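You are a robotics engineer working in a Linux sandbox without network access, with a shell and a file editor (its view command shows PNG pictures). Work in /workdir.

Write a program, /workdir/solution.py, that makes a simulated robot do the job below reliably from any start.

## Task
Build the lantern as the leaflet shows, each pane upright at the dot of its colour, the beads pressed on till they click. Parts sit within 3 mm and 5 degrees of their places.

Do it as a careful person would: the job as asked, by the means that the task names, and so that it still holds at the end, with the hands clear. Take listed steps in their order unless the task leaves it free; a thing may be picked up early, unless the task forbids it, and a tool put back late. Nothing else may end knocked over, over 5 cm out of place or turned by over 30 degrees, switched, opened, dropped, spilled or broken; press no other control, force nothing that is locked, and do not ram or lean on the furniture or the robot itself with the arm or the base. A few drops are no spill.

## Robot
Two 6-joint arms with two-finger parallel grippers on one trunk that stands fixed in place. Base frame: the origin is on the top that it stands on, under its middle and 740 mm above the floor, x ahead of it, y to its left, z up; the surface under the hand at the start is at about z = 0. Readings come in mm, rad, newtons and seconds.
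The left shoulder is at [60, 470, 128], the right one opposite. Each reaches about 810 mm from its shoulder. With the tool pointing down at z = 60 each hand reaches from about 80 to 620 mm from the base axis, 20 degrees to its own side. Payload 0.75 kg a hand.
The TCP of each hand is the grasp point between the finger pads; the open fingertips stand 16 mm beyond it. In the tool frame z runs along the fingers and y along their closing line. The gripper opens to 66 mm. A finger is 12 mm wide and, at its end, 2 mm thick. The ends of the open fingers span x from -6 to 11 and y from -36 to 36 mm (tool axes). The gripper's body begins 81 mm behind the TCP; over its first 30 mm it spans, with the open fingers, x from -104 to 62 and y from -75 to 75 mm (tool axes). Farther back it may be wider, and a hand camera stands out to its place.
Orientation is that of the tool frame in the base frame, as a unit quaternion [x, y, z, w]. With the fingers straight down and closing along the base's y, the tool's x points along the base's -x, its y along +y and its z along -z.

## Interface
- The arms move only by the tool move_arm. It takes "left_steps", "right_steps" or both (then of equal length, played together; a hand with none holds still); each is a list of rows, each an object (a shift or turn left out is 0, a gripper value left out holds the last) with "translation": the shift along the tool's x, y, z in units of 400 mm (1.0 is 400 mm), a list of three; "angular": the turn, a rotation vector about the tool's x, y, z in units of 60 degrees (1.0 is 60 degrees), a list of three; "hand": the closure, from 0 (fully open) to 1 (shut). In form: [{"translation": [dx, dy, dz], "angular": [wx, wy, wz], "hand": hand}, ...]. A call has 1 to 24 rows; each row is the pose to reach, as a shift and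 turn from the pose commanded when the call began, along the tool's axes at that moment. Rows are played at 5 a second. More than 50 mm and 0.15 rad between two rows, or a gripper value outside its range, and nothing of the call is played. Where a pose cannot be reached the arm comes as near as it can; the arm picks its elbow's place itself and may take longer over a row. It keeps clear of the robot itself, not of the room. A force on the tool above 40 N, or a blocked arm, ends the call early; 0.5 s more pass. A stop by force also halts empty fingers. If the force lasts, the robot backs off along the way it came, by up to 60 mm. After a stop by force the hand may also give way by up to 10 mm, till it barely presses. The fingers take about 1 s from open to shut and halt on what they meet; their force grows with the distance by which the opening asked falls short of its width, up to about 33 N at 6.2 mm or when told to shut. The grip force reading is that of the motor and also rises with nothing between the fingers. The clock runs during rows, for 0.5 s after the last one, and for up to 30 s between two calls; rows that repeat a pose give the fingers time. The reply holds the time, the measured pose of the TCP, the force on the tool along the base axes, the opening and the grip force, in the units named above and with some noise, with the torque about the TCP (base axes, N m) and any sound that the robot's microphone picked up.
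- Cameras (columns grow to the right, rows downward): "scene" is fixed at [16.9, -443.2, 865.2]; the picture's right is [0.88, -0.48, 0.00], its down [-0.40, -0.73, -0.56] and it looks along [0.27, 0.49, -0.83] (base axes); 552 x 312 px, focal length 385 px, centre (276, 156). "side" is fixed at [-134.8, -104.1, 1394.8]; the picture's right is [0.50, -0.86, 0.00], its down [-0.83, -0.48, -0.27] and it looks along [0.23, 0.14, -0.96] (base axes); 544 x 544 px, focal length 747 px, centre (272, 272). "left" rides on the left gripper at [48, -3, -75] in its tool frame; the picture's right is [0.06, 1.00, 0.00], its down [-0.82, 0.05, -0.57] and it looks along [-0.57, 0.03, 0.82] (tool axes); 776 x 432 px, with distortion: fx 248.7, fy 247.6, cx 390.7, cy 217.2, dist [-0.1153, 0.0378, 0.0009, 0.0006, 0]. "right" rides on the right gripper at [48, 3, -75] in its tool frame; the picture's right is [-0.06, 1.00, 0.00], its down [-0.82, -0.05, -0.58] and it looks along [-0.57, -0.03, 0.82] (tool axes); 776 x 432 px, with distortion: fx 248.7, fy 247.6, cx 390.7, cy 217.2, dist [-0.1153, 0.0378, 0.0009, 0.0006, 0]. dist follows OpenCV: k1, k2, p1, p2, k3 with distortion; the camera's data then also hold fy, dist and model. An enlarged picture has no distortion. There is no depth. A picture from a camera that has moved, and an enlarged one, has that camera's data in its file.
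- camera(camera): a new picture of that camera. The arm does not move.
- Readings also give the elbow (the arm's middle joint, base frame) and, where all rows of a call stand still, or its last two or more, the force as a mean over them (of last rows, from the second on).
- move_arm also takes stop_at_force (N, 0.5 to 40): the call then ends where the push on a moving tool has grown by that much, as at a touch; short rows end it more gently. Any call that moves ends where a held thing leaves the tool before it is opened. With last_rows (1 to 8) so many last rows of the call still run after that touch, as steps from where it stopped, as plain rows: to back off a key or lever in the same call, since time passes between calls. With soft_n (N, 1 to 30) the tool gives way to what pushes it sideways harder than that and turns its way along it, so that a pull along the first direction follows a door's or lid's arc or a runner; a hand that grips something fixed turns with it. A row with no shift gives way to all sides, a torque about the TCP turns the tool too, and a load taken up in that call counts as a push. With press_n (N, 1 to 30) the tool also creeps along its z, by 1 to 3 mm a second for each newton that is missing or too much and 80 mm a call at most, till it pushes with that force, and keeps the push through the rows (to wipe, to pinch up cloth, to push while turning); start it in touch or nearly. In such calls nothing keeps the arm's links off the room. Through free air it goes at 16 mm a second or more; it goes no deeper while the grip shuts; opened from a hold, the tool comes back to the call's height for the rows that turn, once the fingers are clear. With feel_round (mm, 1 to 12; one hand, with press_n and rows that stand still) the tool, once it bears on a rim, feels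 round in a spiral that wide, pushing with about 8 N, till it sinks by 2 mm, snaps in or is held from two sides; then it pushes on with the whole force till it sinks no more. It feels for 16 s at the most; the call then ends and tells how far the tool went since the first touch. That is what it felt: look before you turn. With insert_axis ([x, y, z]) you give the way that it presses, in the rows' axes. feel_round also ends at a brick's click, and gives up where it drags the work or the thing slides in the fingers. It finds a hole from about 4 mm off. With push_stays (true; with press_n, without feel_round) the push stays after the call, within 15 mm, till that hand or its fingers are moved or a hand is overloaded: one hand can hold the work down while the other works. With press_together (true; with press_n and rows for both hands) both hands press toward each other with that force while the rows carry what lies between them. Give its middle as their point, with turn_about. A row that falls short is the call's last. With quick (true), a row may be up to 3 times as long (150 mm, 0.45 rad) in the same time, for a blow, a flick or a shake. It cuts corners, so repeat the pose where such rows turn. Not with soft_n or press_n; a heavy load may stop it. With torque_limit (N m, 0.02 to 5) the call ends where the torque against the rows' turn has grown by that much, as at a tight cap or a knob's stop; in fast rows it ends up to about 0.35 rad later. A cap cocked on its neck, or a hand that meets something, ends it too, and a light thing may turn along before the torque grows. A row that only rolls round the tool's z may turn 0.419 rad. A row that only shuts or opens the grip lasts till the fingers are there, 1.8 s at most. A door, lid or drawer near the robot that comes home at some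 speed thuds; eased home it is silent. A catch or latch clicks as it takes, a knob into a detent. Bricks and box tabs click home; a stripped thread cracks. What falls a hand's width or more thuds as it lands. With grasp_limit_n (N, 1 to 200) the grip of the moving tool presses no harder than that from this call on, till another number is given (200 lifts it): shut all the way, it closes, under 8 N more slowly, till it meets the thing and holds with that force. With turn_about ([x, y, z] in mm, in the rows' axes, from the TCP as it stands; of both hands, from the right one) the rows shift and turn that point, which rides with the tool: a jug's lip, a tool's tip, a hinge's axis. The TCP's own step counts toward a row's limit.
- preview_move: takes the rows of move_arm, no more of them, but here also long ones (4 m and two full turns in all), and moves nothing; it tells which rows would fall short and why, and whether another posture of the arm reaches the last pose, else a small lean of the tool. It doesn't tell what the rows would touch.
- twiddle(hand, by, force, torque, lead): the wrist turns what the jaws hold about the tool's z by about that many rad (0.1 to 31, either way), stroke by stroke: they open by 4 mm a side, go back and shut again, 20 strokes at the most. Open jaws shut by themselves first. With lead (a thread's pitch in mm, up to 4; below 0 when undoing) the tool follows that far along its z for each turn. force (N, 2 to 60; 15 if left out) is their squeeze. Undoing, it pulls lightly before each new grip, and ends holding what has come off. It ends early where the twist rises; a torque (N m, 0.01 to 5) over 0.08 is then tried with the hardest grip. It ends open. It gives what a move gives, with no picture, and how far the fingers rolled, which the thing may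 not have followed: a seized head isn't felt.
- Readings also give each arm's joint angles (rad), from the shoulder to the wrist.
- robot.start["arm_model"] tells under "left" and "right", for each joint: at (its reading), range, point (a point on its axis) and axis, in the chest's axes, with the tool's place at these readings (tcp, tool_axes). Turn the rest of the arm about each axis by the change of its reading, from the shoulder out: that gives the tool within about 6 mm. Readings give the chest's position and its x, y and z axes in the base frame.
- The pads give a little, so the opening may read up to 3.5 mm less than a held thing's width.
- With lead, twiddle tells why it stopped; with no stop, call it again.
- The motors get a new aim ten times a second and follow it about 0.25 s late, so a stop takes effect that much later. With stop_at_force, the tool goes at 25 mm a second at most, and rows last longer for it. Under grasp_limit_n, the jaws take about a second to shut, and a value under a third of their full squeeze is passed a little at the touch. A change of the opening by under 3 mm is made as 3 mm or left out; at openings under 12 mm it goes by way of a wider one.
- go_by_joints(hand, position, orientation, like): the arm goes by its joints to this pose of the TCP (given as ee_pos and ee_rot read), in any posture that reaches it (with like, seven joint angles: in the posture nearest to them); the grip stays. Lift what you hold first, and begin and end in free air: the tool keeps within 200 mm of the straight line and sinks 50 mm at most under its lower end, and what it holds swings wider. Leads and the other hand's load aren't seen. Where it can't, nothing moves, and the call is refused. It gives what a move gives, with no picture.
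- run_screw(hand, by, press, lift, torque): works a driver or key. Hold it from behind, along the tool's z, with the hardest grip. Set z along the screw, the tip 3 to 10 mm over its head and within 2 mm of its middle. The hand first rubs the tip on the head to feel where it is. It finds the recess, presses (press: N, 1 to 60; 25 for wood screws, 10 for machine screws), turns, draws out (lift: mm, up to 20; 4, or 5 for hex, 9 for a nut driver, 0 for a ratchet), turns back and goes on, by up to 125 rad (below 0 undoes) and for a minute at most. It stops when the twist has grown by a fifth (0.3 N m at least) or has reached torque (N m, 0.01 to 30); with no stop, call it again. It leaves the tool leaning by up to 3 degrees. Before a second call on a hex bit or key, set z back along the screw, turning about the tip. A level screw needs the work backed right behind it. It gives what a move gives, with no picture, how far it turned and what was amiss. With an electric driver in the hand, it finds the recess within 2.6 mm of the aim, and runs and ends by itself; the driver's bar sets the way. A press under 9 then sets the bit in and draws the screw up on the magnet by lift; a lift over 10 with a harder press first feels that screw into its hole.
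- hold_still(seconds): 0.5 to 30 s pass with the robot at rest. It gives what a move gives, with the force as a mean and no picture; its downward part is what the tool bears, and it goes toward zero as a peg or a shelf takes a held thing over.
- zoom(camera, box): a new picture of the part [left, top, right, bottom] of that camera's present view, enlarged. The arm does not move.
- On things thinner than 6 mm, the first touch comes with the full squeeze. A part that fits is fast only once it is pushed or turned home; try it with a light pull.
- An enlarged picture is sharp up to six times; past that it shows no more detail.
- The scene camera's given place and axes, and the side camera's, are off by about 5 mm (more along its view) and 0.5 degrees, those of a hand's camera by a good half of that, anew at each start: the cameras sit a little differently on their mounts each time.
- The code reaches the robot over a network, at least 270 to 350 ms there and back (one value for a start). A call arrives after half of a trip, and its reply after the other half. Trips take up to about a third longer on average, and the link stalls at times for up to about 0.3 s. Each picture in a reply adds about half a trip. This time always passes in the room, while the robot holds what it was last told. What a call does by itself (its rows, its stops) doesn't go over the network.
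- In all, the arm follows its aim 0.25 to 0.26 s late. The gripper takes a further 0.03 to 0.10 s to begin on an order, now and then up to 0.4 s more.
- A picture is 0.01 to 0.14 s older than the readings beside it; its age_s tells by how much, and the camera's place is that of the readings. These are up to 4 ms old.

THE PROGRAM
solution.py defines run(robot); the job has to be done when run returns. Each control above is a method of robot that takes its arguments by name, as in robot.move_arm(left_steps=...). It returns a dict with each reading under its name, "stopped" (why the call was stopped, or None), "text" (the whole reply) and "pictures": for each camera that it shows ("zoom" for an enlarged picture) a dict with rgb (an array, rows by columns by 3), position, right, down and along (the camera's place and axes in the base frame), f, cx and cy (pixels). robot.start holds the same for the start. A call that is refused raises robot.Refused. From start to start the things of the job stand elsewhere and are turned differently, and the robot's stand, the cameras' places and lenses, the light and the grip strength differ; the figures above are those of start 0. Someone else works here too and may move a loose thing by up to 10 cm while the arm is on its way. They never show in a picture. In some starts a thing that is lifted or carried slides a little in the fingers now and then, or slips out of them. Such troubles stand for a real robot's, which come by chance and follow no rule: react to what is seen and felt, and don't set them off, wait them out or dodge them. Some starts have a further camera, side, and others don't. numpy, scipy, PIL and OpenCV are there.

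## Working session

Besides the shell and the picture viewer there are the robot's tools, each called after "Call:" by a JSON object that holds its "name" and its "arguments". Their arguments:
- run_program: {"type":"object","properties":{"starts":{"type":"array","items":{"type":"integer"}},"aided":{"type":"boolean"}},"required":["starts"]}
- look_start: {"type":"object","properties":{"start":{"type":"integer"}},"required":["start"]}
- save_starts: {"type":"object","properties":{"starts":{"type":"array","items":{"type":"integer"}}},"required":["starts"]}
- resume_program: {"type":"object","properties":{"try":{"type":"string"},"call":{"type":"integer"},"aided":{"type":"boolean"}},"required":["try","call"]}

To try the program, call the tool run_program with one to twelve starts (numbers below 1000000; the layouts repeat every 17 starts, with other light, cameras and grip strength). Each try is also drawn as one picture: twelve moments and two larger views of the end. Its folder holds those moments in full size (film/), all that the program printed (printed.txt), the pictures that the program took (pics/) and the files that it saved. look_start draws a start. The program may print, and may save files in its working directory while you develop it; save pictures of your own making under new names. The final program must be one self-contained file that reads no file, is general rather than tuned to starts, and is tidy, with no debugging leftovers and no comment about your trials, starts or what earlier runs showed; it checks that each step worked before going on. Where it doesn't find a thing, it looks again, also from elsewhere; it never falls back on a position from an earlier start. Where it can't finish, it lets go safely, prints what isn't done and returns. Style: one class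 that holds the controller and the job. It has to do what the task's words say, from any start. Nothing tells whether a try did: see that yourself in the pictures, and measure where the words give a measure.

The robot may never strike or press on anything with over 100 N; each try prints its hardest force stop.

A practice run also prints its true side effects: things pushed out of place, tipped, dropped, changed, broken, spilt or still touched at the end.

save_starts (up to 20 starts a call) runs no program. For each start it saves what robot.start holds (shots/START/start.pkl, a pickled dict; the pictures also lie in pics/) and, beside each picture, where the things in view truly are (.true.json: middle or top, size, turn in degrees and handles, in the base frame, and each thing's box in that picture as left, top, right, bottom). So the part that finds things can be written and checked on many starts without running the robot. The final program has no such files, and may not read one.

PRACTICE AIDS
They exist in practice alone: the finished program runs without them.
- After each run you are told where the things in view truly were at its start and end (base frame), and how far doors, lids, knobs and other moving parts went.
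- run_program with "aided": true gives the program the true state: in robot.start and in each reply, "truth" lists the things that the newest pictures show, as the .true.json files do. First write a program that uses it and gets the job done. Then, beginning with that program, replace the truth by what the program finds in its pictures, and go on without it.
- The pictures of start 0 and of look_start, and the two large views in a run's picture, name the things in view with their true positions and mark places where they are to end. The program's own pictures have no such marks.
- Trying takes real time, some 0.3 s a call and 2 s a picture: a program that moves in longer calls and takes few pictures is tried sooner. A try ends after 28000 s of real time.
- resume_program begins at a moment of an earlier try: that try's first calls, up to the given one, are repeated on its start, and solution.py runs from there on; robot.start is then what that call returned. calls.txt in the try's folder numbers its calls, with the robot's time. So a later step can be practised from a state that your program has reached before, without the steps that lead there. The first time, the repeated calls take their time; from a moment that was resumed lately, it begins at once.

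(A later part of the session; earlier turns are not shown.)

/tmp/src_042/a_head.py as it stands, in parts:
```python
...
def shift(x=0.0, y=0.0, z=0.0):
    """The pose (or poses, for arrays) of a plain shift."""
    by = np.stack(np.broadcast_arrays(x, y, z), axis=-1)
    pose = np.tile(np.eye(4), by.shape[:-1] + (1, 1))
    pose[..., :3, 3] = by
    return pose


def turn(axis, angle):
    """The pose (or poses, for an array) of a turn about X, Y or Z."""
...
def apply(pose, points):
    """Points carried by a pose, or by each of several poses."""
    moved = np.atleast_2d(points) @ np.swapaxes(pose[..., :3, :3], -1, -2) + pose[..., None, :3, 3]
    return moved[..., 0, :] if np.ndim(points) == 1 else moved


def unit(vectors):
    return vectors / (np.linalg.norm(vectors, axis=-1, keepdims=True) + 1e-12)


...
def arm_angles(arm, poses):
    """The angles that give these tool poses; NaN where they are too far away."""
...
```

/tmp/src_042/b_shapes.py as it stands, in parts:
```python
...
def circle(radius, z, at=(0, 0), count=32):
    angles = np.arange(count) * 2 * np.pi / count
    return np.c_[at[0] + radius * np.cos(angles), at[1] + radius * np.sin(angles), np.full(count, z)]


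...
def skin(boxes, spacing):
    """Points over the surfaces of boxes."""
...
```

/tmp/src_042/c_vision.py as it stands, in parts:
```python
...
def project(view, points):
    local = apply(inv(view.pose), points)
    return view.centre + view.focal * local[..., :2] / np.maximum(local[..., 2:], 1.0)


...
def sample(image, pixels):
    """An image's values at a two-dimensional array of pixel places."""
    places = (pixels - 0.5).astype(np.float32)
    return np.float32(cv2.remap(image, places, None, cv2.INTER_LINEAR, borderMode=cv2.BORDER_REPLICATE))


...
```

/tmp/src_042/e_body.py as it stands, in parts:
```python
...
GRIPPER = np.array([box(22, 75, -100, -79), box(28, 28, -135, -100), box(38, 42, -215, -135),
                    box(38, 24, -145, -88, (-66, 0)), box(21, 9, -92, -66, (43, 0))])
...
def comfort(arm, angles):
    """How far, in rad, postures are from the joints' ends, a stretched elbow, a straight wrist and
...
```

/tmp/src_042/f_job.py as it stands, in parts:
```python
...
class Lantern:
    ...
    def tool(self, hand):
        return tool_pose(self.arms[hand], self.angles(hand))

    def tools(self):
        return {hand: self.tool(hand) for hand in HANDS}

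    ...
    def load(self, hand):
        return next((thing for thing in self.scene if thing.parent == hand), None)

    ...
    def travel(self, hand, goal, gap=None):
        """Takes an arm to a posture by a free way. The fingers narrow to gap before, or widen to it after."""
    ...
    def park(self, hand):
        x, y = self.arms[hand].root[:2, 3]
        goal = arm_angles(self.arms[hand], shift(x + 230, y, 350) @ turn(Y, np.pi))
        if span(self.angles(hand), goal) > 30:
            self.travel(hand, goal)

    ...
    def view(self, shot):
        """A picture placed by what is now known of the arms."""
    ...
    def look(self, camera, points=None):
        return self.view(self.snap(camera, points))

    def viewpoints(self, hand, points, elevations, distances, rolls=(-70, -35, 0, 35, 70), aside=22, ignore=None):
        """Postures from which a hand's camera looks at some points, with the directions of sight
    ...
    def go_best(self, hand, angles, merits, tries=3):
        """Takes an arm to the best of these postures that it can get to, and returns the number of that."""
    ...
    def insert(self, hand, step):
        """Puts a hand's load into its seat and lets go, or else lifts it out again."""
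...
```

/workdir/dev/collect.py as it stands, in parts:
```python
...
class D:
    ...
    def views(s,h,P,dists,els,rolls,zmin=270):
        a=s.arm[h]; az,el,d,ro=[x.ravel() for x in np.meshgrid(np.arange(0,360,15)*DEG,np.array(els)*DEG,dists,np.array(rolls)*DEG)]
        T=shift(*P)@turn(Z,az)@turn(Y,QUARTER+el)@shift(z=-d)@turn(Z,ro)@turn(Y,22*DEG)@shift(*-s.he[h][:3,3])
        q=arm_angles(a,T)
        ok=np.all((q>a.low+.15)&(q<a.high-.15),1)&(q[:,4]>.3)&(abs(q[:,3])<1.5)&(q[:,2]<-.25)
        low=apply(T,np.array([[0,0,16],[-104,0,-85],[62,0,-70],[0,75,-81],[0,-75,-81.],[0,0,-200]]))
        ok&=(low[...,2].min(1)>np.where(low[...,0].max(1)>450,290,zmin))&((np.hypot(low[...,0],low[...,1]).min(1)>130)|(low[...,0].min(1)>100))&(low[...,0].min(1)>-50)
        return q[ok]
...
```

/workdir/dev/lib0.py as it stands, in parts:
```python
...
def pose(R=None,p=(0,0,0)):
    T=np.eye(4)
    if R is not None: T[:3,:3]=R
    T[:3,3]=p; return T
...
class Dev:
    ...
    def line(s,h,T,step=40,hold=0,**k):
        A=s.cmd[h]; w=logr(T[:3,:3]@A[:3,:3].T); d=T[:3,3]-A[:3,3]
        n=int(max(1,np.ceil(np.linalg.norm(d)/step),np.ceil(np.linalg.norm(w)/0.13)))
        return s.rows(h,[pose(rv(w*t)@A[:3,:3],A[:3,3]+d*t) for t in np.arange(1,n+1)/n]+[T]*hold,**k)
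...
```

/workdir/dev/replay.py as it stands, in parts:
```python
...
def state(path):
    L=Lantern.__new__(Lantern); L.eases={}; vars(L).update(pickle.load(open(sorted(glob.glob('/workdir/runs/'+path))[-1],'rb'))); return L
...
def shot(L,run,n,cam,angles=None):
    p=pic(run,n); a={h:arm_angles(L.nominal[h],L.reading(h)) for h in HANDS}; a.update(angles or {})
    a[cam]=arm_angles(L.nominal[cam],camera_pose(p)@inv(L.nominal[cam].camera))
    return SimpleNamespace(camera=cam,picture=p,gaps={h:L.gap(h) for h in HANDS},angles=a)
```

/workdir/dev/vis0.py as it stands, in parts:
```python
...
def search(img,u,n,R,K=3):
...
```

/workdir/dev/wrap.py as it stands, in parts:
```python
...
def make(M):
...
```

View /tmp/m.png

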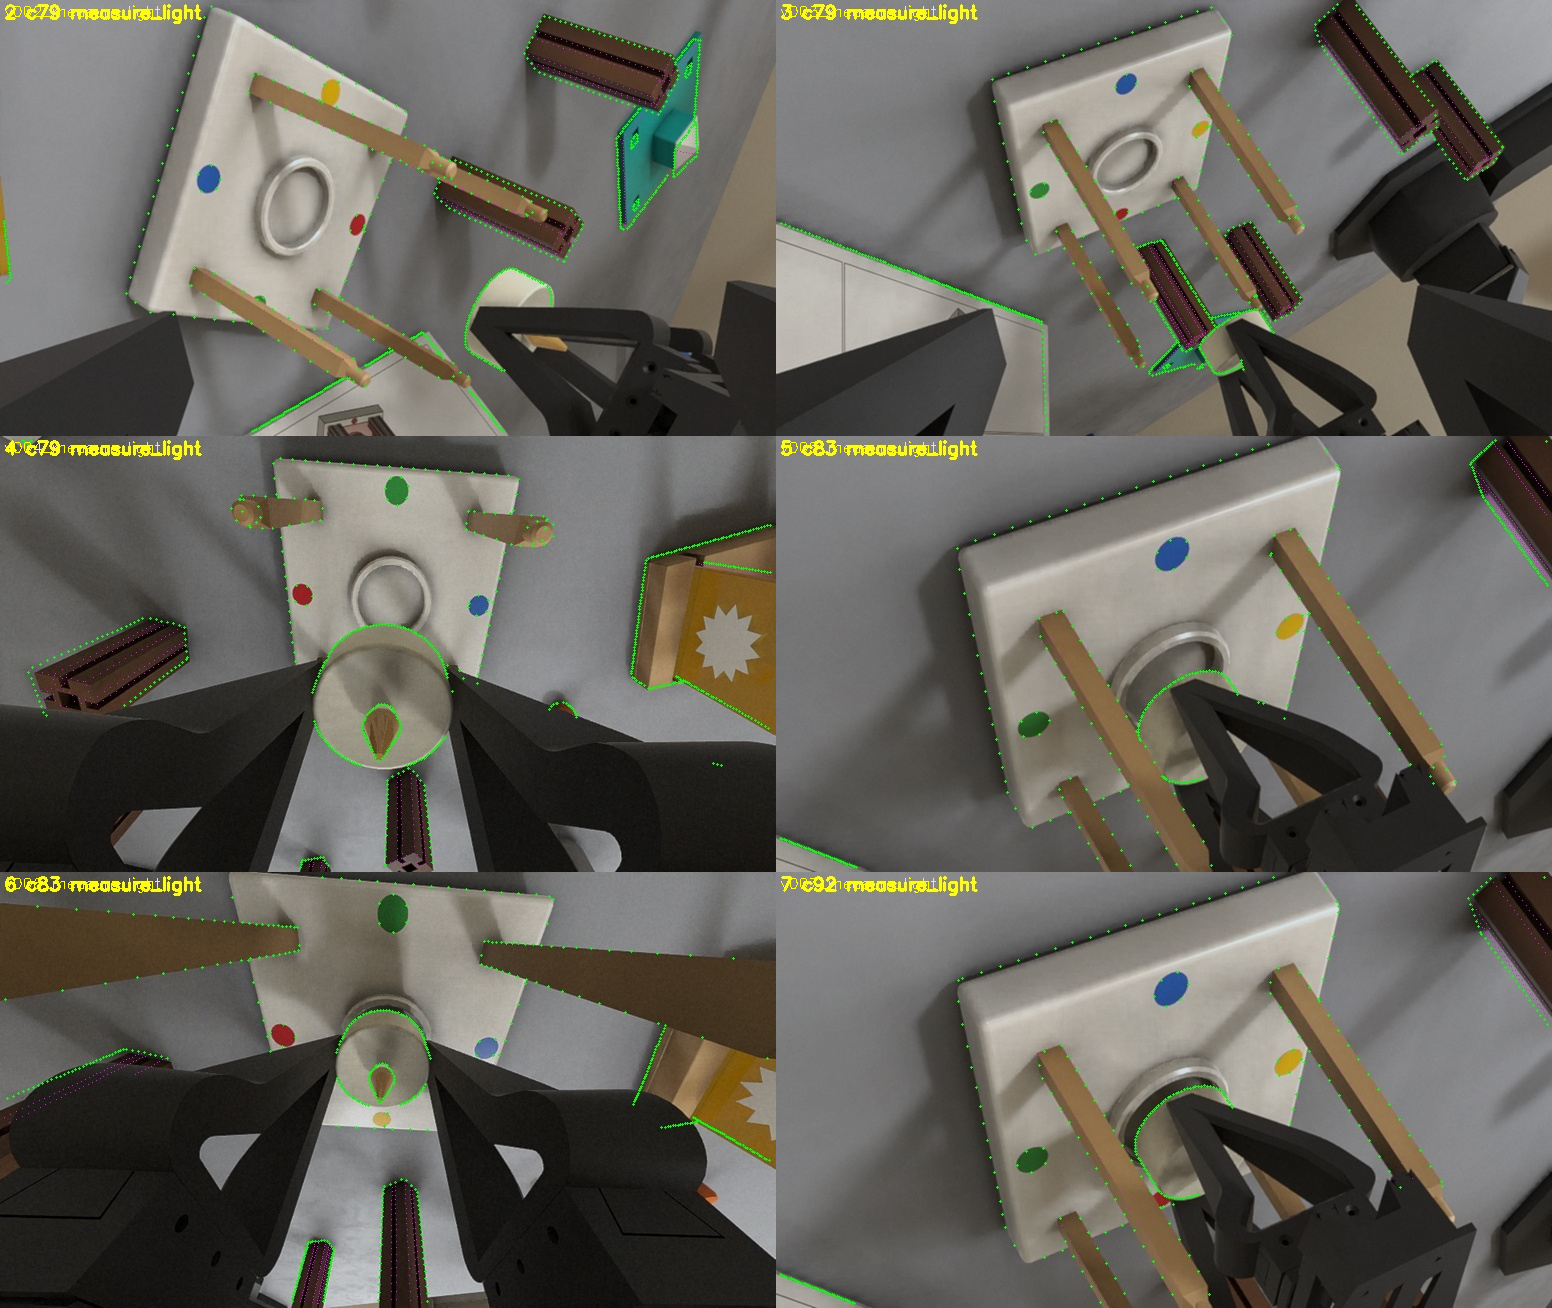

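```bash
cd /workdir && sed -n '70,95p' runs/042_start68/calls.txt | awk '{print $1,$NF}' | tr '\n' ';'; ls runs/042_start68 | grep ck_ | head -4; cat > /tmp/ov.py <<'EOF'
import sys; sys.path.insert(0,'/workdir/dev')
from replay import *
L=state('042_start68/ck_0079*')
def boxes(im,v,pose,bs,col):
    for lo,hi in bs:
        c=np.array(list(itertools.product(*zip(lo,hi)))); p=project(v,apply(pose,c))
        for i in range(8):
            for k in (1,2,4):
                if i&k==0: cv2.line(im,tuple(np.int32(p[i])),tuple(np.int32(p[i|k])),col,1)
ims=[]
for n in (76,78):
    try: s=shot(L,'042_start68',n,'right')
    except Exception as e: print(n,e); continue
    v=L.view(s); im=np.clip(255*(v.rgb/255.)**0.5,0,255).astype(np.uint8)[...,::-1].copy(); boxes(im,v,v.tools['left'],GRIPPER,(0,255,0)); cv2.imwrite(f'/tmp/o{n}.png',im)
EOF
python3 /tmp/ov.py; ls /tmp/o7*.png; ls runs/042_start68/pics | head -30 | tr '\n' ' '
```

```text
70 move_arm;71 move_arm;72 move_arm;73 move_arm;74 move_arm;75 move_arm;76 zoom;77 move_arm;78 zoom;79 zoom;80 move_arm;81 move_arm;82 zoom;83 zoom;84 move_arm;85 move_arm;86 move_arm;87 move_arm;88 move_arm;89 move_arm;90 move_arm;91 zoom;92 zoom;93 move_arm;94 move_arm;95 move_arm;ck_0063_survey.pkl
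ck_0071_took_light.pkl
ck_0079_lined.pkl
ck_0146_lined.pkl
/tmp/o76.png
/tmp/o78.png
000_left.json 000_left.png 000_right.json 000_right.png 000_scene.json 000_scene.png 000_side.json 000_side.png 009_zoom.json 009_zoom.png 011_zoom.json 011_zoom.png 014_zoom.json 014_zoom.png 016_zoom.json 016_zoom.png 020_zoom.json 020_zoom.png 023_zoom.json 023_zoom.png 025_zoom.json 025_zoom.png 029_zoom.json 029_zoom.png 031_zoom.json 031_zoom.png 035_zoom.json 035_zoom.png 038_zoom.json 038_zoom.png 
```

```bash
cd /workdir && cat > solution.py <<'EOF'
import sys,glob,pickle; sys.path[:0]=['/workdir/src','/workdir/dev']
import f_job as M, wrap as Wr
from f_job import *
def run(robot):
    L=Wr.make(M)(robot,glob.glob('/workdir/runs/042_start68/ck_0063_*')[0]); L.reply=robot.start
    out=[]
    # left hand points toward -y, level, at several rolls
    for roll in (0,90):
        P=shift(300,110,330)@turn(X,QUARTER+25*DEG)@turn(Z,(180+roll)*DEG)
        a=arm_angles(L.arms['left'],P); print(a,comfort(L.arms['left'],a[None]))
        L.park('right')
        try: L.travel('left',a,36)
        except RuntimeError as e: print(e); continue
        T=L.tool('left'); pts=apply(T,skin(GRIPPER[[0,3,4]],999))
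        ang,sights,sh=L.viewpoints('right',pts,(-30,-15,0,15,30,45,60),(260,340,430),range(-160,180,40))
        for want in ((0,0,-1),(1,0,-.15),(-1,0,-.15),(0,1,-.15),(0,-1,-.15)):
            m=sights@(T[:3,:3]@unit(np.array(want,float)))
            if m.max()<0.85: continue
            try: L.go_best('right',ang,3*m)
            except RuntimeError as e: print(e); continue
            v=L.look('right',pts); print(want,apply(inv(v.tools['left']),v.pose[:3,3])); v.maps={}; out.append(v)
    pickle.dump(out,open('views.pkl','wb'))
EOF
```

```text
(no output)
```

Call:
{"name": "resume_program", "arguments": {"try": "042_start68", "call": 63}}

```text
start 68: the program ran to its end; ended at 188 s after 15 calls; force stops 0; side effects: none; picture: runs/043_start68/film.png
truly, at the start (base frame, mm): lantern base middle [320.0, 52.0, 62.0], turned 156.0 degrees; battery tea light middle [261.0, 356.0, 18.0], turned 102.0 degrees; grooved post middle [165.0, 96.0, 45.0], turned -75.0 degrees; grooved post middle [85.0, 229.0, 45.0], turned 174.0 degrees; grooved post middle [268.0, 280.0, 45.0], turned 59.0 degrees; grooved post middle [344.0, 208.0, 45.0], turned -125.0 degrees; lantern pane middle [238.0, -161.0, 51.0], turned -5.0 degrees; lantern pane middle [228.0, -263.0, 51.0], turned -5.0 degrees; lantern pane middle [242.0, -114.0, 51.0], turned -5.0 degrees; lantern pane middle [233.0, -214.0, 51.0], turned -5.0 degrees; lantern roof middle [357.0, 515.0, 21.0], turned 36.0 degrees; cap bead middle [140.0, 6.0, 9.0], turned -158.0 degrees; cap bead middle [86.0, -159.0, 9.0], turned -105.0 degrees; cap bead middle [124.0, -33.0, 9.0], turned -102.0 degrees; cap bead middle [193.0, -39.0, 9.0], turned -4.0 degrees; leaflet middle [564.0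, 3.0, 133.0], turned -85.0 degrees
truly, at the end (base frame, mm): lantern base middle [320.0, 52.0, 62.0], turned 156.0 degrees; battery tea light middle [261.0, 356.0, 18.0], turned 102.0 degrees; grooved post middle [165.0, 96.0, 45.0], turned -75.0 degrees; grooved post middle [85.0, 229.0, 45.0], turned 174.0 degrees; grooved post middle [268.0, 280.0, 45.0], turned 59.0 degrees; grooved post middle [344.0, 208.0, 45.0], turned -125.0 degrees; lantern pane middle [238.0, -161.0, 51.0], turned -5.0 degrees; lantern pane middle [228.0, -263.0, 51.0], turned -5.0 degrees; lantern pane middle [242.0, -114.0, 51.0], turned -5.0 degrees; lantern pane middle [233.0, -214.0, 51.0], turned -5.0 degrees; lantern roof middle [357.0, 515.0, 21.0], turned 36.0 degrees; cap bead middle [140.0, 6.0, 9.0], turned -158.0 degrees; cap bead middle [86.0, -159.0, 9.0], turned -105.0 degrees; cap bead middle [124.0, -33.0, 9.0], turned -102.0 degrees; cap bead middle [193.0, -39.0, 9.0], turned -4.0 degrees; leaflet middle [564.0, 3.0, 133.0], turned -85.0 degrees
[-0.66  1.58 -1.65 -1.08  0.95 -0.23] [0.13]
(0, 0, -1) [ -10.21 -186.44  291.06]
(0, 1, -0.15) [  41.62 -243.7   -17.02]
[-0.66  1.58 -1.65 -1.08  0.95  1.34] [0.08]
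(0, 0, -1) [-193.8    -0.63  291.8 ]
(1, 0, -0.15) [-251.72  -48.91  -16.11]
```

```bash
cd /workdir && cat > /tmp/ov.py <<'EOF'
import sys; sys.path.insert(0,'/workdir/dev')
from replay import *
V=pickle.load(open('/workdir/runs/043_start68/views.pkl','rb'))
def rect(v,plane,u0,u1,w0,w1,k=4):
    u,w=np.meshgrid(np.arange(u0,u1,1/k),np.arange(w0,w1,1/k))
    p=plane(u,w); px=project(v,apply(v.tools['left'],p.reshape(-1,3))).reshape(u.shape+(2,))
    im=sample(v.rgb,px); im=np.clip(255*(im/160.)**0.6,0,255).astype(np.uint8)[...,::-1].copy()
    for a in range(u0,u1,10):
        if a%20==0: cv2.putText(im,str(a),((a-u0)*k-8,12),0,.4,(0,255,255))
        for b in range(w0,w1,10): cv2.circle(im,((a-u0)*k,(b-w0)*k),1,(0,255,0),-1)
    for b in range(w0,w1,20): cv2.putText(im,str(b),(0,(b-w0)*k+4),0,.4,(0,255,255))
    return im
front=lambda u,w:np.stack([u,w,0*u-81],-1)
a=[rect(V[0],front,-120,80,-100,100),rect(V[2],front,-120,80,-100,100)]
b=[rect(V[1],lambda u,w:np.stack([u,0*u-40,w],-1),-120,80,-160,20),rect(V[3],lambda u,w:np.stack([0*u-30,u,w],-1),-100,100,-160,20)]
cv2.imwrite('/tmp/m.png',np.vstack([np.hstack(a),np.hstack(b)]))
EOF
python3 /tmp/ov.py && ls -la /tmp/m.png
```

```text
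-rw-r--r-- 1 agent agent 2604315 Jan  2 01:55 /tmp/m.png
```

View /tmp/m.png

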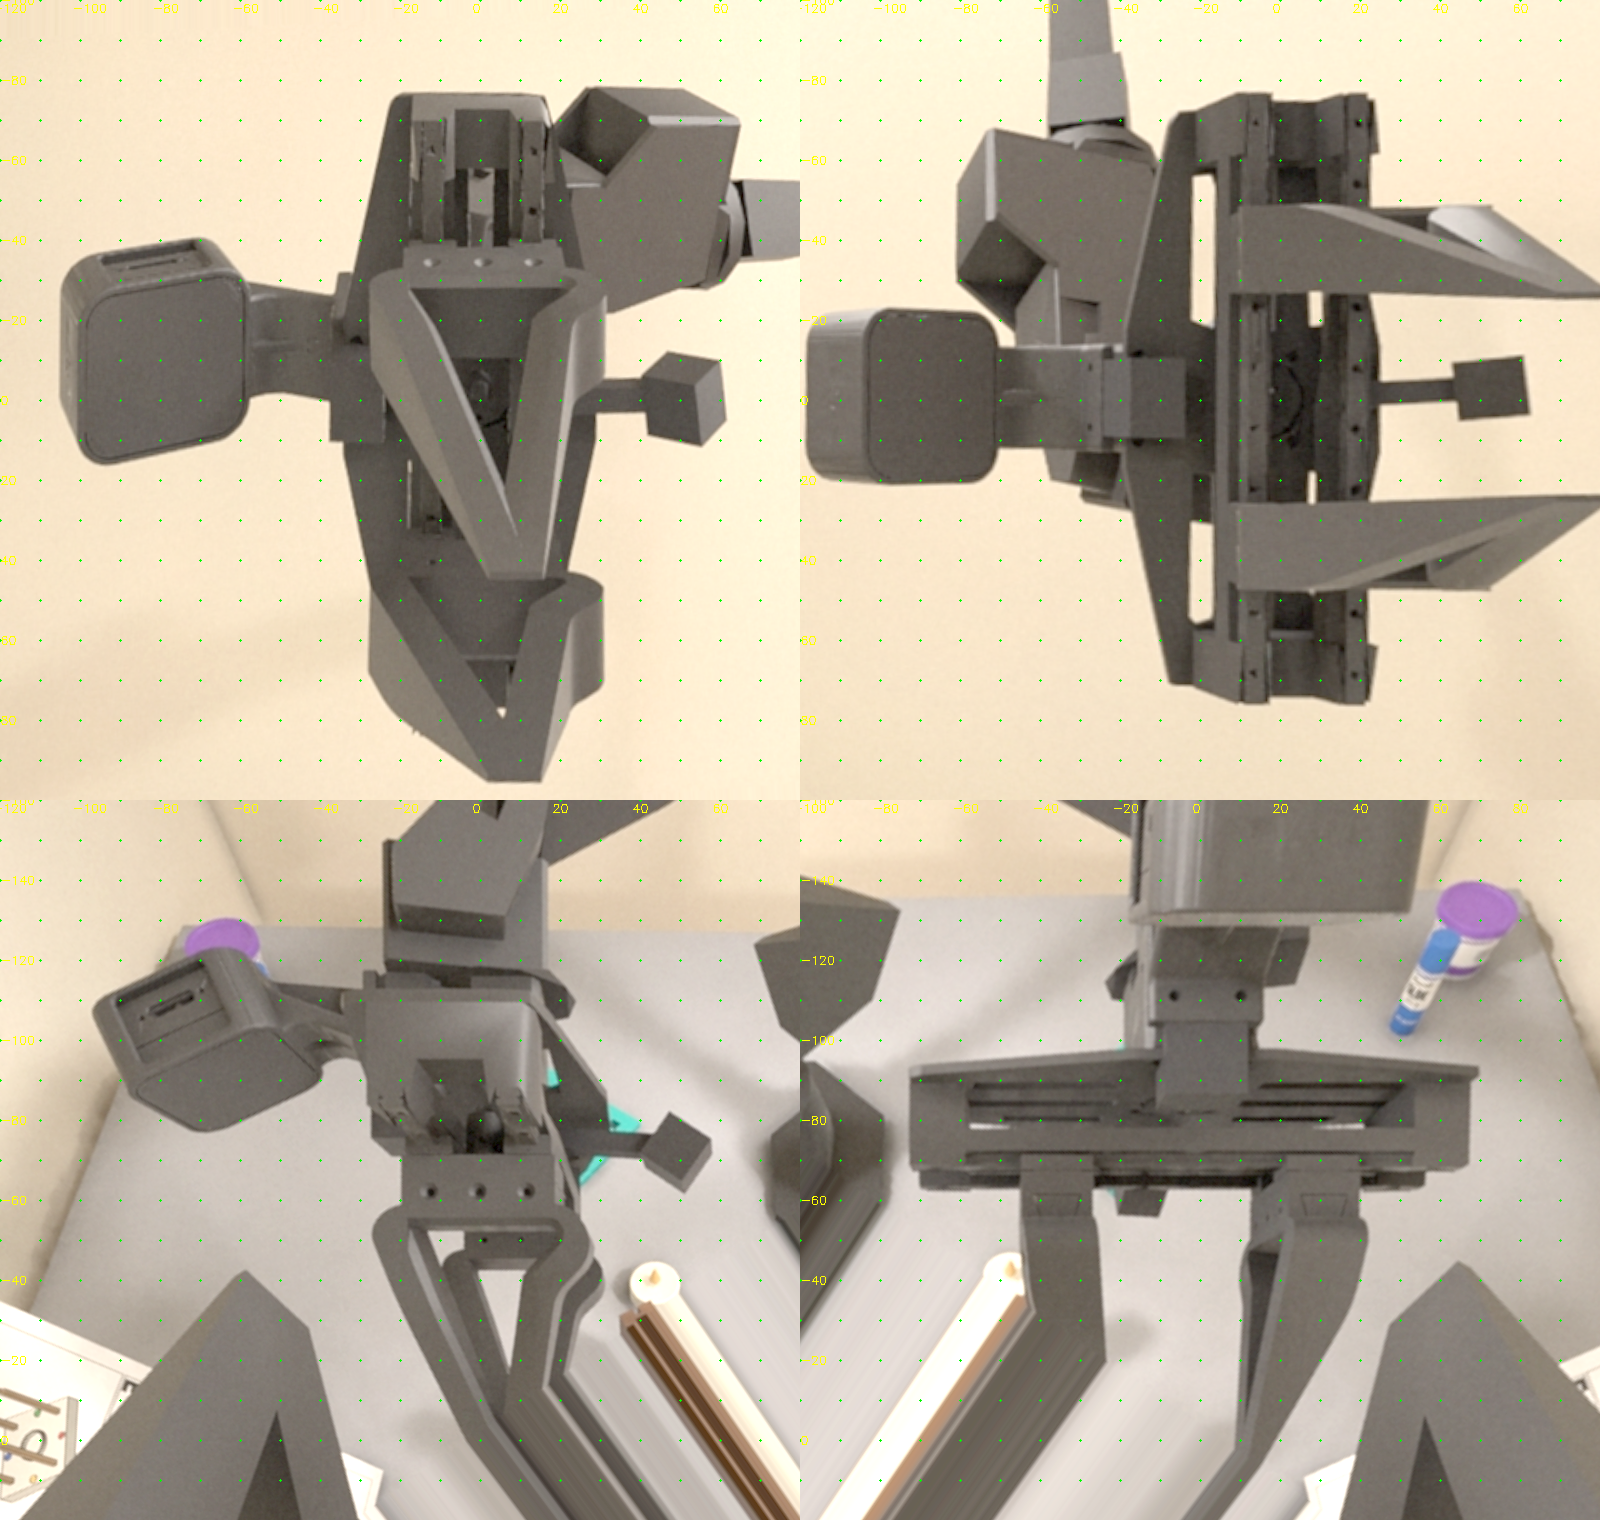

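```bash
cd /workdir && cat > /tmp/st.py <<'EOF'
import re,glob
for r in sorted(glob.glob('/workdir/runs/0[34][0-9]_*/log.txt')):
    T=open(r).read()
    if 'choose light' not in T: continue
    T=T[:T.index('choose post')] if 'choose post' in T else T
    n=T.count('poise'); part=T[T.rindex('choose light'):]
    tilt=re.search(r'tilt (\d+)',part).group(1); m=re.search(r'close_on gap (\S+) force (\S+) \((\S+) (\S+) (\S+)\|',part)
    if not m: continue
    z=float(m.group(5)); out=[]; 
    for l in part.split('\n'):
        if (k:=re.search(r'measure True part \((\S+) (\S+) (\S+)\|',l)): z+=float(k.group(3))
        if (k:=re.search(r'sink (\S+) (\S+) \((\S+) (\S+) (\S+)\|.* F (\S+) (\S+) (\S+)',l)): out.append((float(k.group(5)),z,int(k.group(8))))
        if 'insert True' in l: break
    if out: print(r.split('/')[3],'tilt',tilt,'gap',m.group(1),'sinks',len(out),'last h %.1f grip %.1f sum %.1f F %d'%(out[-1][0],out[-1][1],out[-1][0]+out[-1][1],out[-1][2]),[o[0] for o in out if o[2]>6][:7])
EOF
python3 /tmp/st.py
```

```text
031_start14 tilt 0 gap 35.0 sinks 5 last h 0.7 grip 22.4 sum 23.1 F 8 [0.5, 0.7]
031_start17 tilt 0 gap 35.7 sinks 4 last h 2.0 grip 22.2 sum 24.2 F 11 [4.7, 2.2, 2.0]
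031_start19 tilt 0 gap 35.6 sinks 5 last h 2.0 grip 22.3 sum 24.3 F 10 [2.5, 2.4, 1.9, 2.0]
031_start20 tilt 10 gap 35.6 sinks 5 last h 1.8 grip 25.2 sum 27.0 F 8 [1.6, 1.6, 1.8]
031_start21 tilt 0 gap 7.8 sinks 10 last h 1.2 grip 36.5 sum 37.7 F 18 [2.1, 1.2, 1.3, 1.3, 1.3, 1.1, 1.2]
031_start22 tilt 0 gap 35.6 sinks 6 last h 1.4 grip 23.3 sum 24.7 F 9 [1.9, 2.0, 1.9, 1.7, 1.4]
031_start25 tilt 0 gap 35.4 sinks 4 last h 1.0 grip 21.5 sum 22.5 F 10 [4.5, 1.0]
031_start26 tilt 0 gap 35.5 sinks 5 last h 1.2 grip 22.1 sum 23.3 F 8 [1.5, 1.2]
031_start28 tilt 0 gap 35.6 sinks 4 last h 0.7 grip 23.8 sum 24.5 F 8 [1.2, 0.7]
031_start33 tilt 0 gap 35.4 sinks 5 last h 1.0 grip 24.4 sum 25.4 F 17 [1.1, 1.0, 1.0, 1.0]
032_start23 tilt 0 gap 35.8 sinks 4 last h -0.4 grip 23.9 sum 23.5 F 4 []
032_start24 tilt 0 gap 35.5 sinks 4 last h 1.2 grip 29.7 sum 30.9 F 10 [4.1, 0.2, 1.2]
032_start27 tilt 0 gap 35.6 sinks 4 last h 1.0 grip 23.6 sum 24.6 F 8 [1.0, 1.0]
032_start29 tilt 0 gap 35.8 sinks 11 last h 2.1 grip 21.0 sum 23.1 F 8 [2.6, 2.5, 8.5, 8.4, 2.5, 2.5, 1.9]
032_start34 tilt 0 gap 35.6 sinks 6 last h 1.8 grip 22.1 sum 23.9 F 10 [5.9, 2.2, 2.2, 2.0, 1.7, 1.8]
032_start37 tilt 0 gap 35.3 sinks 4 last h 0.9 grip 24.9 sum 25.8 F 8 [4.3, 0.9]
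032_start50 tilt 0 gap 35.5 sinks 3 last h 0.7 grip 24.2 sum 24.9 F 18 [0.8, 0.7]
038_start52 tilt 0 gap 35.6 sinks 10 last h 1.6 grip 21.9 sum 23.5 F 8 [1.5, 1.5, 5.4, 1.2, 1.2, 1.5, 1.6]
038_start53 tilt 0 gap 35.3 sinks 3 last h 1.2 grip 26.2 sum 27.4 F 10 [0.7, 1.2]
038_start55 tilt 0 gap 35.5 sinks 15 last h 2.0 grip 24.2 sum 26.2 F 16 [1.5, 1.6, 1.6, 1.6, 6.4, 5.4, 2.0]
038_start56 tilt 0 gap 35.7 sinks 4 last h 1.3 grip 23.2 sum 24.5 F 8 [0.8, 1.3]
038_start58 tilt 0 gap 35.5 sinks 4 last h 0.4 grip 23.9 sum 24.3 F 10 [4.2, 0.4]
038_start60 tilt 0 gap 35.6 sinks 3 last h 1.0 grip 21.0 sum 22.0 F 9 [4.7, 1.1, 1.0]
038_start61 tilt 0 gap 35.6 sinks 12 last h 2.4 grip 21.9 sum 24.3 F 9 [2.5, 2.5, 2.5, 2.3, 2.3, 2.3, 2.2]
038_start63 tilt 0 gap 35.6 sinks 5 last h 1.0 grip 22.0 sum 23.0 F 7 [1.3, 1.0, 1.0]
038_start64 tilt 50 gap 5.5 sinks 4 last h 1.7 grip 23.0 sum 24.7 F 5 [1.5]
038_start66 tilt 0 gap 35.6 sinks 4 last h 1.8 grip 22.2 sum 24.0 F 8 [1.8]
038_start67 tilt 0 gap 35.4 sinks 4 last h 0.7 grip 24.4 sum 25.1 F 16 [1.0, 0.7, 0.7]
039_start52 tilt 0 gap 35.6 sinks 6 last h 2.2 grip 19.5 sum 21.7 F 11 [1.8, 2.2]
039_start54 tilt 0 gap 35.6 sinks 7 last h 1.0 grip 21.4 sum 22.4 F 10 [6.9, 0.6, 1.0]
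039_start56 tilt 0 gap 35.8 sinks 7 last h 2.1 grip 21.3 sum 23.4 F 7 [4.3, 1.9, 2.2, 2.1]
039_start60 tilt 0 gap 35.6 sinks 7 last h 1.7 grip 19.9 sum 21.6 F 9 [4.6, 1.4, 1.4, 1.7, 1.7]
039_start64 tilt 50 gap 4.8 sinks 4 last h 9.3 grip 22.2 sum 31.5 F 12 [10.0, 6.1, 9.8, 9.3]
039_start68 tilt 0 gap 35.5 sinks 10 last h 2.5 grip 21.4 sum 23.9 F 6 [1.9, 2.2, 2.4, 2.3, 2.2, 2.2]
039_start72 tilt 0 gap 35.6 sinks 6 last h 0.6 grip 20.6 sum 21.2 F 16 [4.6, 2.4, 0.8, 0.6]
039_start74 tilt 0 gap 35.7 sinks 5 last h 1.0 grip 21.9 sum 22.9 F 8 [2.0, 1.1, 1.0]
039_start78 tilt 0 gap 35.7 sinks 4 last h 1.6 grip 20.8 sum 22.4 F 7 [1.9, 1.6]
039_start82 tilt 0 gap 34.4 sinks 14 last h 2.6 grip 21.0 sum 23.6 F 7 [2.6, 2.2, 4.4, 2.4, 2.5, 2.6, 2.6]
039_start84 tilt 0 gap 35.7 sinks 5 last h 0.9 grip 22.1 sum 23.0 F 11 [1.0, 0.7, 0.9]
042_start54 tilt 0 gap 35.6 sinks 19 last h 1.0 grip 19.9 sum 20.9 F 9 [7.2, 5.0, 6.6, 6.9, 6.3, 6.4, 6.8]
042_start64 tilt 50 gap 4.4 sinks 11 last h 5.7 grip 24.3 sum 30.0 F 6 []
042_start68 tilt 0 gap 35.8 sinks 12 last h 7.1 grip 19.8 sum 26.9 F 10 [4.1, 4.2, 4.1, 4.6, 4.5, 4.6, 4.5]
042_start76 tilt 0 gap 33.8 sinks 9 last h 0.1 grip 21.9 sum 22.0 F 6 [4.9, 4.8, 4.9]
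042_start86 tilt 0 gap 35.3 sinks 5 last h 1.9 grip 19.6 sum 21.5 F 8 [1.8, 1.9]
042_start87 tilt 0 gap 35.5 sinks 10 last h 1.6 grip 21.0 sum 22.6 F 8 [1.8, 1.8, 1.6, 1.6]
042_start89 tilt 0 gap 35.5 sinks 5 last h 1.6 grip 21.2 sum 22.8 F 21 [1.7, 1.9, 1.7, 1.6]
042_start90 tilt 0 gap 35.8 sinks 8 last h 1.6 grip 21.2 sum 22.8 F 10 [4.4, 5.0, 1.5, 1.5, 1.6]
042_start92 tilt 0 gap 35.6 sinks 4 last h 1.3 grip 22.1 sum 23.4 F 11 [1.3]
042_start94 tilt 0 gap 35.7 sinks 6 last h 1.4 grip 21.2 sum 22.6 F 6 [5.2, 0.7]
042_start95 tilt 0 gap 35.5 sinks 7 last h 2.0 grip 20.7 sum 22.7 F 11 [2.2, 1.8, 2.0, 2.0]
042_start96 tilt 0 gap 35.7 sinks 8 last h 1.6 grip 21.3 sum 22.9 F 9 [4.9, 1.1, 2.2, 1.5, 1.6]
```

```bash
cd /workdir && dev/lg 042_start89 'choose (post|bead)|locate (post|bead)|RAISE|find (post|bead)' 130 | head -50; echo; dev/lg 042_start94 . 150 | grep -B8 -A8 RAISE; echo; dev/lb 042_start64 'choose light' 'CHECK' 130 | head -48
```

```text
62 find post 0.15@176,-45 0.14@244,-100 0.21@318,-40 0.20@201,11
62 find bead 0.15@237,-268 0.14@240,-193 0.12@75,-199 0.16@328,-74 0.13@626,-673
100 choose post left at (318.5 -40.2 0|0 0 16.9) tilt 10
106 locate post False gain 0.31 po27/76 (318.5 -40.2 0|0 0 16.9)
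106 RAISE in take RuntimeError("the post isn't where it was")
123 find post 0.21@317,-42 0.16@239,-108 0.13@180,-37 0.24@199,10
123 find bead 0.14@75,-199 0.10@236,-267 0.08@239,-192 0.17@329,-74 0.10@634,-654 0.13@624,-672
139 find post 0.24@318,-43 0.16@243,-100 0.15@175,-37 0.19@199,8
139 find bead 0.14@77,-203 0.12@234,-265 0.13@237,-192 0.18@327,-74 0.11@633,-653 0.18@625,-673
139 choose post left at (318.1 -43.0 0|0 0 88.5) tilt 10
142 locate post True gain 0.73 po88/77 (315.4 -41.1 1.1|0 0 81.7)
183 choose post left at (175.2 -37.0 0|0 0 56.2) tilt 10
189 locate post False gain 0.29 po24/75 (175.2 -37.0 0|0 0 56.2)
189 RAISE in take RuntimeError("the post isn't where it was")
208 find post 0.20@241,-99 0.24@180,-38 0.17@200,12
208 find bead 0.16@76,-201 0.13@317,-81 0.08@237,-268 0.19@239,-193 0.13@629,-655 0.15@617,-669
208 choose post left at (180.2 -37.6 0|0 0 76.4) tilt 10
211 locate post True gain 0.25 po33/74 (173.9 -37.5 -0.3|0 0 63.6)
252 choose post left at (241.4 -99.1 0|0 0 89.6) tilt 20
258 locate post True gain 0.70 po55/74 (237.5 -99.7 -1.3|0 0 68.1)
298 choose post left at (199.9 12.4 0|0 0 60.0) tilt 10
303 locate post True gain 0.53 po60/74 (198.0 11.2 0|0 0 57.7)
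722 choose bead left at (317.3 -81.3 0|0 0 0) tilt 10
728 locate bead True gain 0.91 be75/66 (317.0 -83.5 0.3|0 0 0)
780 choose bead left at (75.9 -201.3 0|0 0 0) tilt 30
785 locate bead True gain 0.72 be55/69 (65.2 -205.1 -0.1|0 0 0)
819 choose bead left at (239.0 -192.7 0|0 0 0) tilt 40
824 locate bead True gain 0.88 be96/76 (227.2 -196.4 -0.5|0 0 0)
892 choose bead right at (617.5 -669.0 0|0 0 0) tilt 10
897 locate bead False gain 0.23 be16/48 (617.5 -669.0 0|0 0 0)
897 RAISE in take RuntimeError("the bead isn't where it was")
916 find bead 0.14@238,-267 0.15@621,-673
916 choose bead right at (620.8 -672.6 0|0 0 0) tilt 10
920 locate bead False gain 0.16 be16/65 (620.8 -672.6 0|0 0 0)
920 RAISE in take RuntimeError("the bead isn't where it was")
939 find bead 0.10@237,-267 0.09@627,-653 0.16@621,-672
939 choose bead right at (620.8 -672.1 0|0 0 0) tilt 10
942 locate bead False gain 0.21 be10/55 (620.8 -672.1 0|0 0 0)
942 RAISE in take RuntimeError("the bead isn't where it was")
958 find bead 0.13@236,-266 0.17@617,-675
958 choose bead right at (616.7 -674.8 0|0 0 0) tilt 10
962 locate bead False gain 0.12 be4/65 (616.7 -674.8 0|0 0 0)
962 RAISE in take RuntimeError("the bead isn't where it was")
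982 find bead 0.23@238,-266
982 choose bead right at (237.6 -266.2 0|0 0 0) tilt 20
985 locate bead True gain 0.89 be85/74 (240.7 -267.4 0.4|0 0 0)
993 choose bead left at (138.8 1.3 0|0 0 30.0) tilt 10
997 locate bead True gain 0.90 be90/65 (129.0 0.9 -0.8|0 0 30.0)

651 measure True part (-0.6 0.5 -0.3|0.2 0.3 0) base (-0.2 0.1 0|0 0 0.1) wr S43 ba47/92 pa0/36 ro78/252 po68/32 po86/36 be43/115 be43/146 be61/52 [0,
651 check [0.03 -0.04 -0.3 ] 0.4 True
651 check True
651 CHECKPOINT fit_bead real 1463 cpu 93
651 choose bead right at (42.6 -83.2 0|0 0 0) tilt 0
656 locate bead True gain 0.68 be67/68 (42.6 -81.7 -1.0|0 0 0)
658 NOTE move_arm None ["right hand out of reach, approached as far as the arm can: row 4 (row 4: the arm would meet the robot's body; short by 9.0 mm
658 settle False right miss [-1.54 0.33 10.8 ] lead [-0. -18. -10. -0. -0. -0.]
660 RAISE in close_on RuntimeError('the fingers missed the bead')
660 CHECKPOINT trouble real 1475 cpu 95
680 follow_base (295.6 -90.0 0|0 0 6.2)
680 find leaflet 0.33@468,31
680 find block 0.66@331,-323
680 find_panes 
680 find bead 0.33@31,-149
680 take_stock True
680 CHECKPOINT recovered real 1505 cpu 101

63 choose light left at (336.9 390.2 0|0 0 0) tilt 50
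63 choose light left at (336.9 390.2 0|0 0 0) tilt 50
67 locate light True gain 0.53 (335.8 389.4 3.0|0 0 0)
76 close_on gap 4.4 force 33.4 (-22.3 0 24.9|-111.3 85.3 -52.0)
85 measure True part (-3.6 -0.9 -2.5|1.0 0.8 1.1) base (-0.1 0.2 0|0 0 0) wr [-0.2 -0.2 0. ] S79 1:64/5:79
89 measure True part (0 0 0.5|0 0.2 0) base (0.2 -0.2 0|0 0 0) wr [0.4 0. -0.2] S85
90 poise 1.4 (0.3 0.9 7.8|0.5 0 0) F -4 3 3
91 poise 0.8 (0.2 0.3 6.8|0.2 -0.2 0) F -7 5 2
92 poise 1.0 (-0.2 0.5 7.5|-0.2 -0.2 -0.2) F 3 -2 3
93 poise 0.8 (0.5 -0.2 9.0|0 -0.1 0) F -1 1 3
94 sink 5.0 0 (0.7 -0.6 6.4|0.1 -0.1 0.1) F 2 0 4
95 sink 2.4 0 (0.6 -0.7 4.9|0 -0.1 0.2) F 4 -1 5
99 measure True part (0.1 -0.6 0.5|0.5 1.1 0.6) base (0.4 0.2 0|0 0 0) wr [0.1 0.1 -0. ] S87 0.25:49/1:87
100 poise 0.9 (-0.4 0.2 7.3|0.1 0 0.2) F 0 0 5
101 poise 1.7 (0.9 0.6 9.6|0.2 -0.2 0.2) F 0 1 3
102 poise 0.8 (0.2 -0.8 9.3|-0.2 -0.3 -0.3) F 3 -1 4
103 sink 5.3 0 (0.3 -1.0 5.8|-0.2 -0.2 -0.3) F 1 1 3
104 sink 1.9 0 (0.1 -0.8 3.8|-0.1 0.2 0) F -8 7 3
108 measure True part (0 0 0.2|0 0.2 0) base (0.2 0.1 0|0 0 0) wr [0.1 -0. -0.3] S84
109 poise 0.6 (0.5 -0.8 6.8|-0.2 0.1 -0.1) F 2 -1 4
110 poise 1.5 (-0.9 -1.3 6.0|0.4 0.1 -0.1) F -4 4 4
111 poise 0.7 (0.5 -0.5 8.9|0 -0.1 0) F 2 -2 4
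112 sink 4.9 0 (0.7 -0.6 6.9|-0.1 -0.1 0) F 2 -1 4
116 measure True part (0.1 0 0.4|0 0.1 0) base (-0.2 0 0|0 0 0) wr [-0. -0.2 0.2] S78
117 poise 0.8 (0.7 0 7.0|0 -0.2 -0.1) F -2 2 3
118 poise 1.8 (-0.3 1.2 7.4|0.1 -0.1 0.2) F 2 0 2
119 poise 1.9 (-1.6 0 5.8|0.2 0.5 -0.1) F -7 6 2
120 poise 1.4 (1.2 -1.3 8.2|-0.2 -0.2 0) F 5 -1 3
121 poise 1.7 (-0.1 -2.0 9.2|-0.2 -0.1 -0.4) F 1 0 4
122 poise 1.4 (-1.1 -0.3 6.0|-0.1 0 0.2) F 3 -2 3
123 sink 2.0 0 (-0.2 -0.8 4.3|-0.3 -0.1 0.1) F 1 1 4
127 measure True part (-0.1 0 0|0 0 0) base (0.1 0.1 0|0 0 0) wr [-0.1 -0. -0.2] S83
128 poise 0.8 (-0.4 0.1 6.6|0.1 0.3 0.2) F -6 7 2
129 poise 0.8 (0.9 -0.4 8.2|0.2 0.2 -0.1) F -1 2 2
130 poise 1.5 (1.1 0.5 8.3|0 0.1 0.2) F -2 2 2
131 poise 2.7 (2.6 0.1 9.3|0.1 -0.4 -0.2) F -2 3 3
132 poise 1.4 (-0.7 0.6 7.7|-0.2 0.1 0.2) F 2 -1 4
133 poise 1.9 (-1.8 -0.7 6.4|-0.3 -0.1 0) F 2 -2 4
134 sink 2.4 0 (-0.4 -0.5 5.3|-0.3 -0.3 0.3) F -10 10 5
138 measure True part (0 0.1 0.3|-0.1 0.1 -0.1) base (-0.1 -0.2 0|0 0 0) wr [0. 0. -0.4] S68
139 poise 1.7 (-0.1 -2.1 8.3|-0.1 0.1 0.1) F 2 0 3
140 poise 2.4 (-2.1 -1.5 7.2|-0.1 0.2 0) F 0 0 4
141 poise 0.7 (0.5 -1.1 7.4|0.1 0 0) F 2 -1 4
142 sink 3.5 0 (0.3 -1.3 5.3|-0.1 -0.2 0) F 0 1 5
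143 sink 1.3 0 (0.4 -1.7 5.4|-0.2 -0.1 0) F -1 4 6
147 measure True part (0 0 0|0 0 0) base (-0.1 0.1 0|0 0 0) wr [-0. -0.1 0.2] S71
148 poise 1.1 (-0.5 -0.2 5.4|0.1 0.2 0.2) F -10 8 2
149 poise 1.8 (-1.5 -0.3 5.6|0.1 0.2 -0.3) F 2 -1 3
```

```bash
cd /workdir && for r in runs/03[89]_* runs/042_*; do s=${r##*start}; echo -n "$((s%17)) ${r##*/} "; awk '/take_stock/{exit} /find (post|bead|light|roof|block)/{printf "%s:",substr($4,1,2); for(i=5;i<=NF;i++){split($i,a,"@"); printf "%d ",a[1]*100}}' $r/log.txt; echo; done | sort -n
```

```text
0 039_start68 bl:31 ro:47 po:45 52 40 53 li:42 be:45 41 46 37 
0 042_start68 bl:31 ro:46 po:50 44 43 52 li:40 be:47 47 41 37 
1 038_start52 bl:41 ro:50 po:50 55 51 66 li:28 be:53 45 38 44 
1 039_start52 bl:40 ro:49 po:47 51 63 44 li:26 be:51 41 34 42 
1 042_start86 bl:38 ro:45 po:51 52 56 45 li:23 be:54 43 45 32 
2 038_start53 bl:35 ro:57 po:67 52 54 70 li:37 be:56 51 48 38 
2 042_start87 bl:34 ro:57 po:51 67 44 61 li:51 be:59 52 43 41 
3 038_start54 bl:42 ro:56 po:51 72 66 64 li:40 be:53 50 45 42 
3 039_start54 bl:46 ro:54 po:56 70 67 64 li:42 be:55 53 43 48 
3 042_start54 bl:44 ro:53 po:55 72 68 64 li:43 be:52 48 45 42 
4 038_start55 bl:11 12 21 ro:40 po:27 26 28 27 li:22 be:13 24 13 12 12 17 
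4 039_start72 bl:20 9 ro:42 po:24 24 30 27 li:31 be:20 18 17 24 10 16 
4 042_start89 bl:14 ro:32 po:15 14 21 20 li:22 be:15 14 12 16 13 
5 038_start56 bl:32 ro:48 po:56 72 64 65 li:41 be:53 50 55 56 
5 039_start56 bl:32 ro:50 po:56 65 72 67 li:40 be:50 50 57 51 
5 042_start90 bl:32 ro:52 po:59 73 63 66 li:41 be:54 54 56 48 
6 039_start74 bl:38 ro:48 po:51 67 67 37 li:49 be:61 59 47 57 
7 038_start58 bl:32 ro:51 po:61 67 44 49 li:56 be:50 52 39 34 
7 042_start92 bl:44 ro:49 po:63 56 39 47 li:45 be:49 50 37 38 
8 039_start76 bl:39 ro:55 po:60 70 59 60 li:49 be:59 57 55 61 
8 042_start76 bl:39 ro:56 po:62 68 56 57 li:50 be:56 56 56 60 
9 038_start60 bl:43 ro:50 po:56 52 60 57 li:11 be:48 43 32 42 
9 039_start60 bl:46 ro:47 po:53 50 55 54 li:11 be:47 50 37 39 
9 042_start94 bl:38 ro:45 po:54 44 50 49 li:30 be:56 47 28 24 
10 038_start61 bl:45 ro:49 po:61 63 53 63 li:38 be:47 52 40 41 
10 039_start78 bl:38 ro:47 po:59 56 55 48 li:42 be:53 36 27 36 
10 042_start95 bl:39 ro:60 po:73 69 59 43 li:55 be:57 49 43 45 
11 042_start96 bl:35 ro:56 po:56 63 59 71 li:40 be:56 55 59 59 
12 038_start63 bl:41 ro:57 po:61 60 51 40 li:48 be:55 47 52 34 
13 038_start64 bl:33 ro:59 po:47 66 68 53 li:40 be:61 60 48 41 
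13 039_start64 bl:33 ro:56 po:55 65 66 57 li:42 be:60 62 45 40 
13 042_start64 bl:34 ro:59 po:47 63 64 50 li:39 be:60 59 45 37 
14 039_start82 bl:42 ro:48 po:55 62 66 50 li:52 be:63 62 61 47 
15 038_start66 bl:44 ro:41 po:48 57 68 45 li:40 be:57 49 50 47 
16 038_start67 bl:31 ro:54 po:63 60 61 66 li:45 be:51 53 50 42 
16 039_start84 bl:40 ro:53 po:50 63 56 54 li:42 be:51 47 42 30 
```

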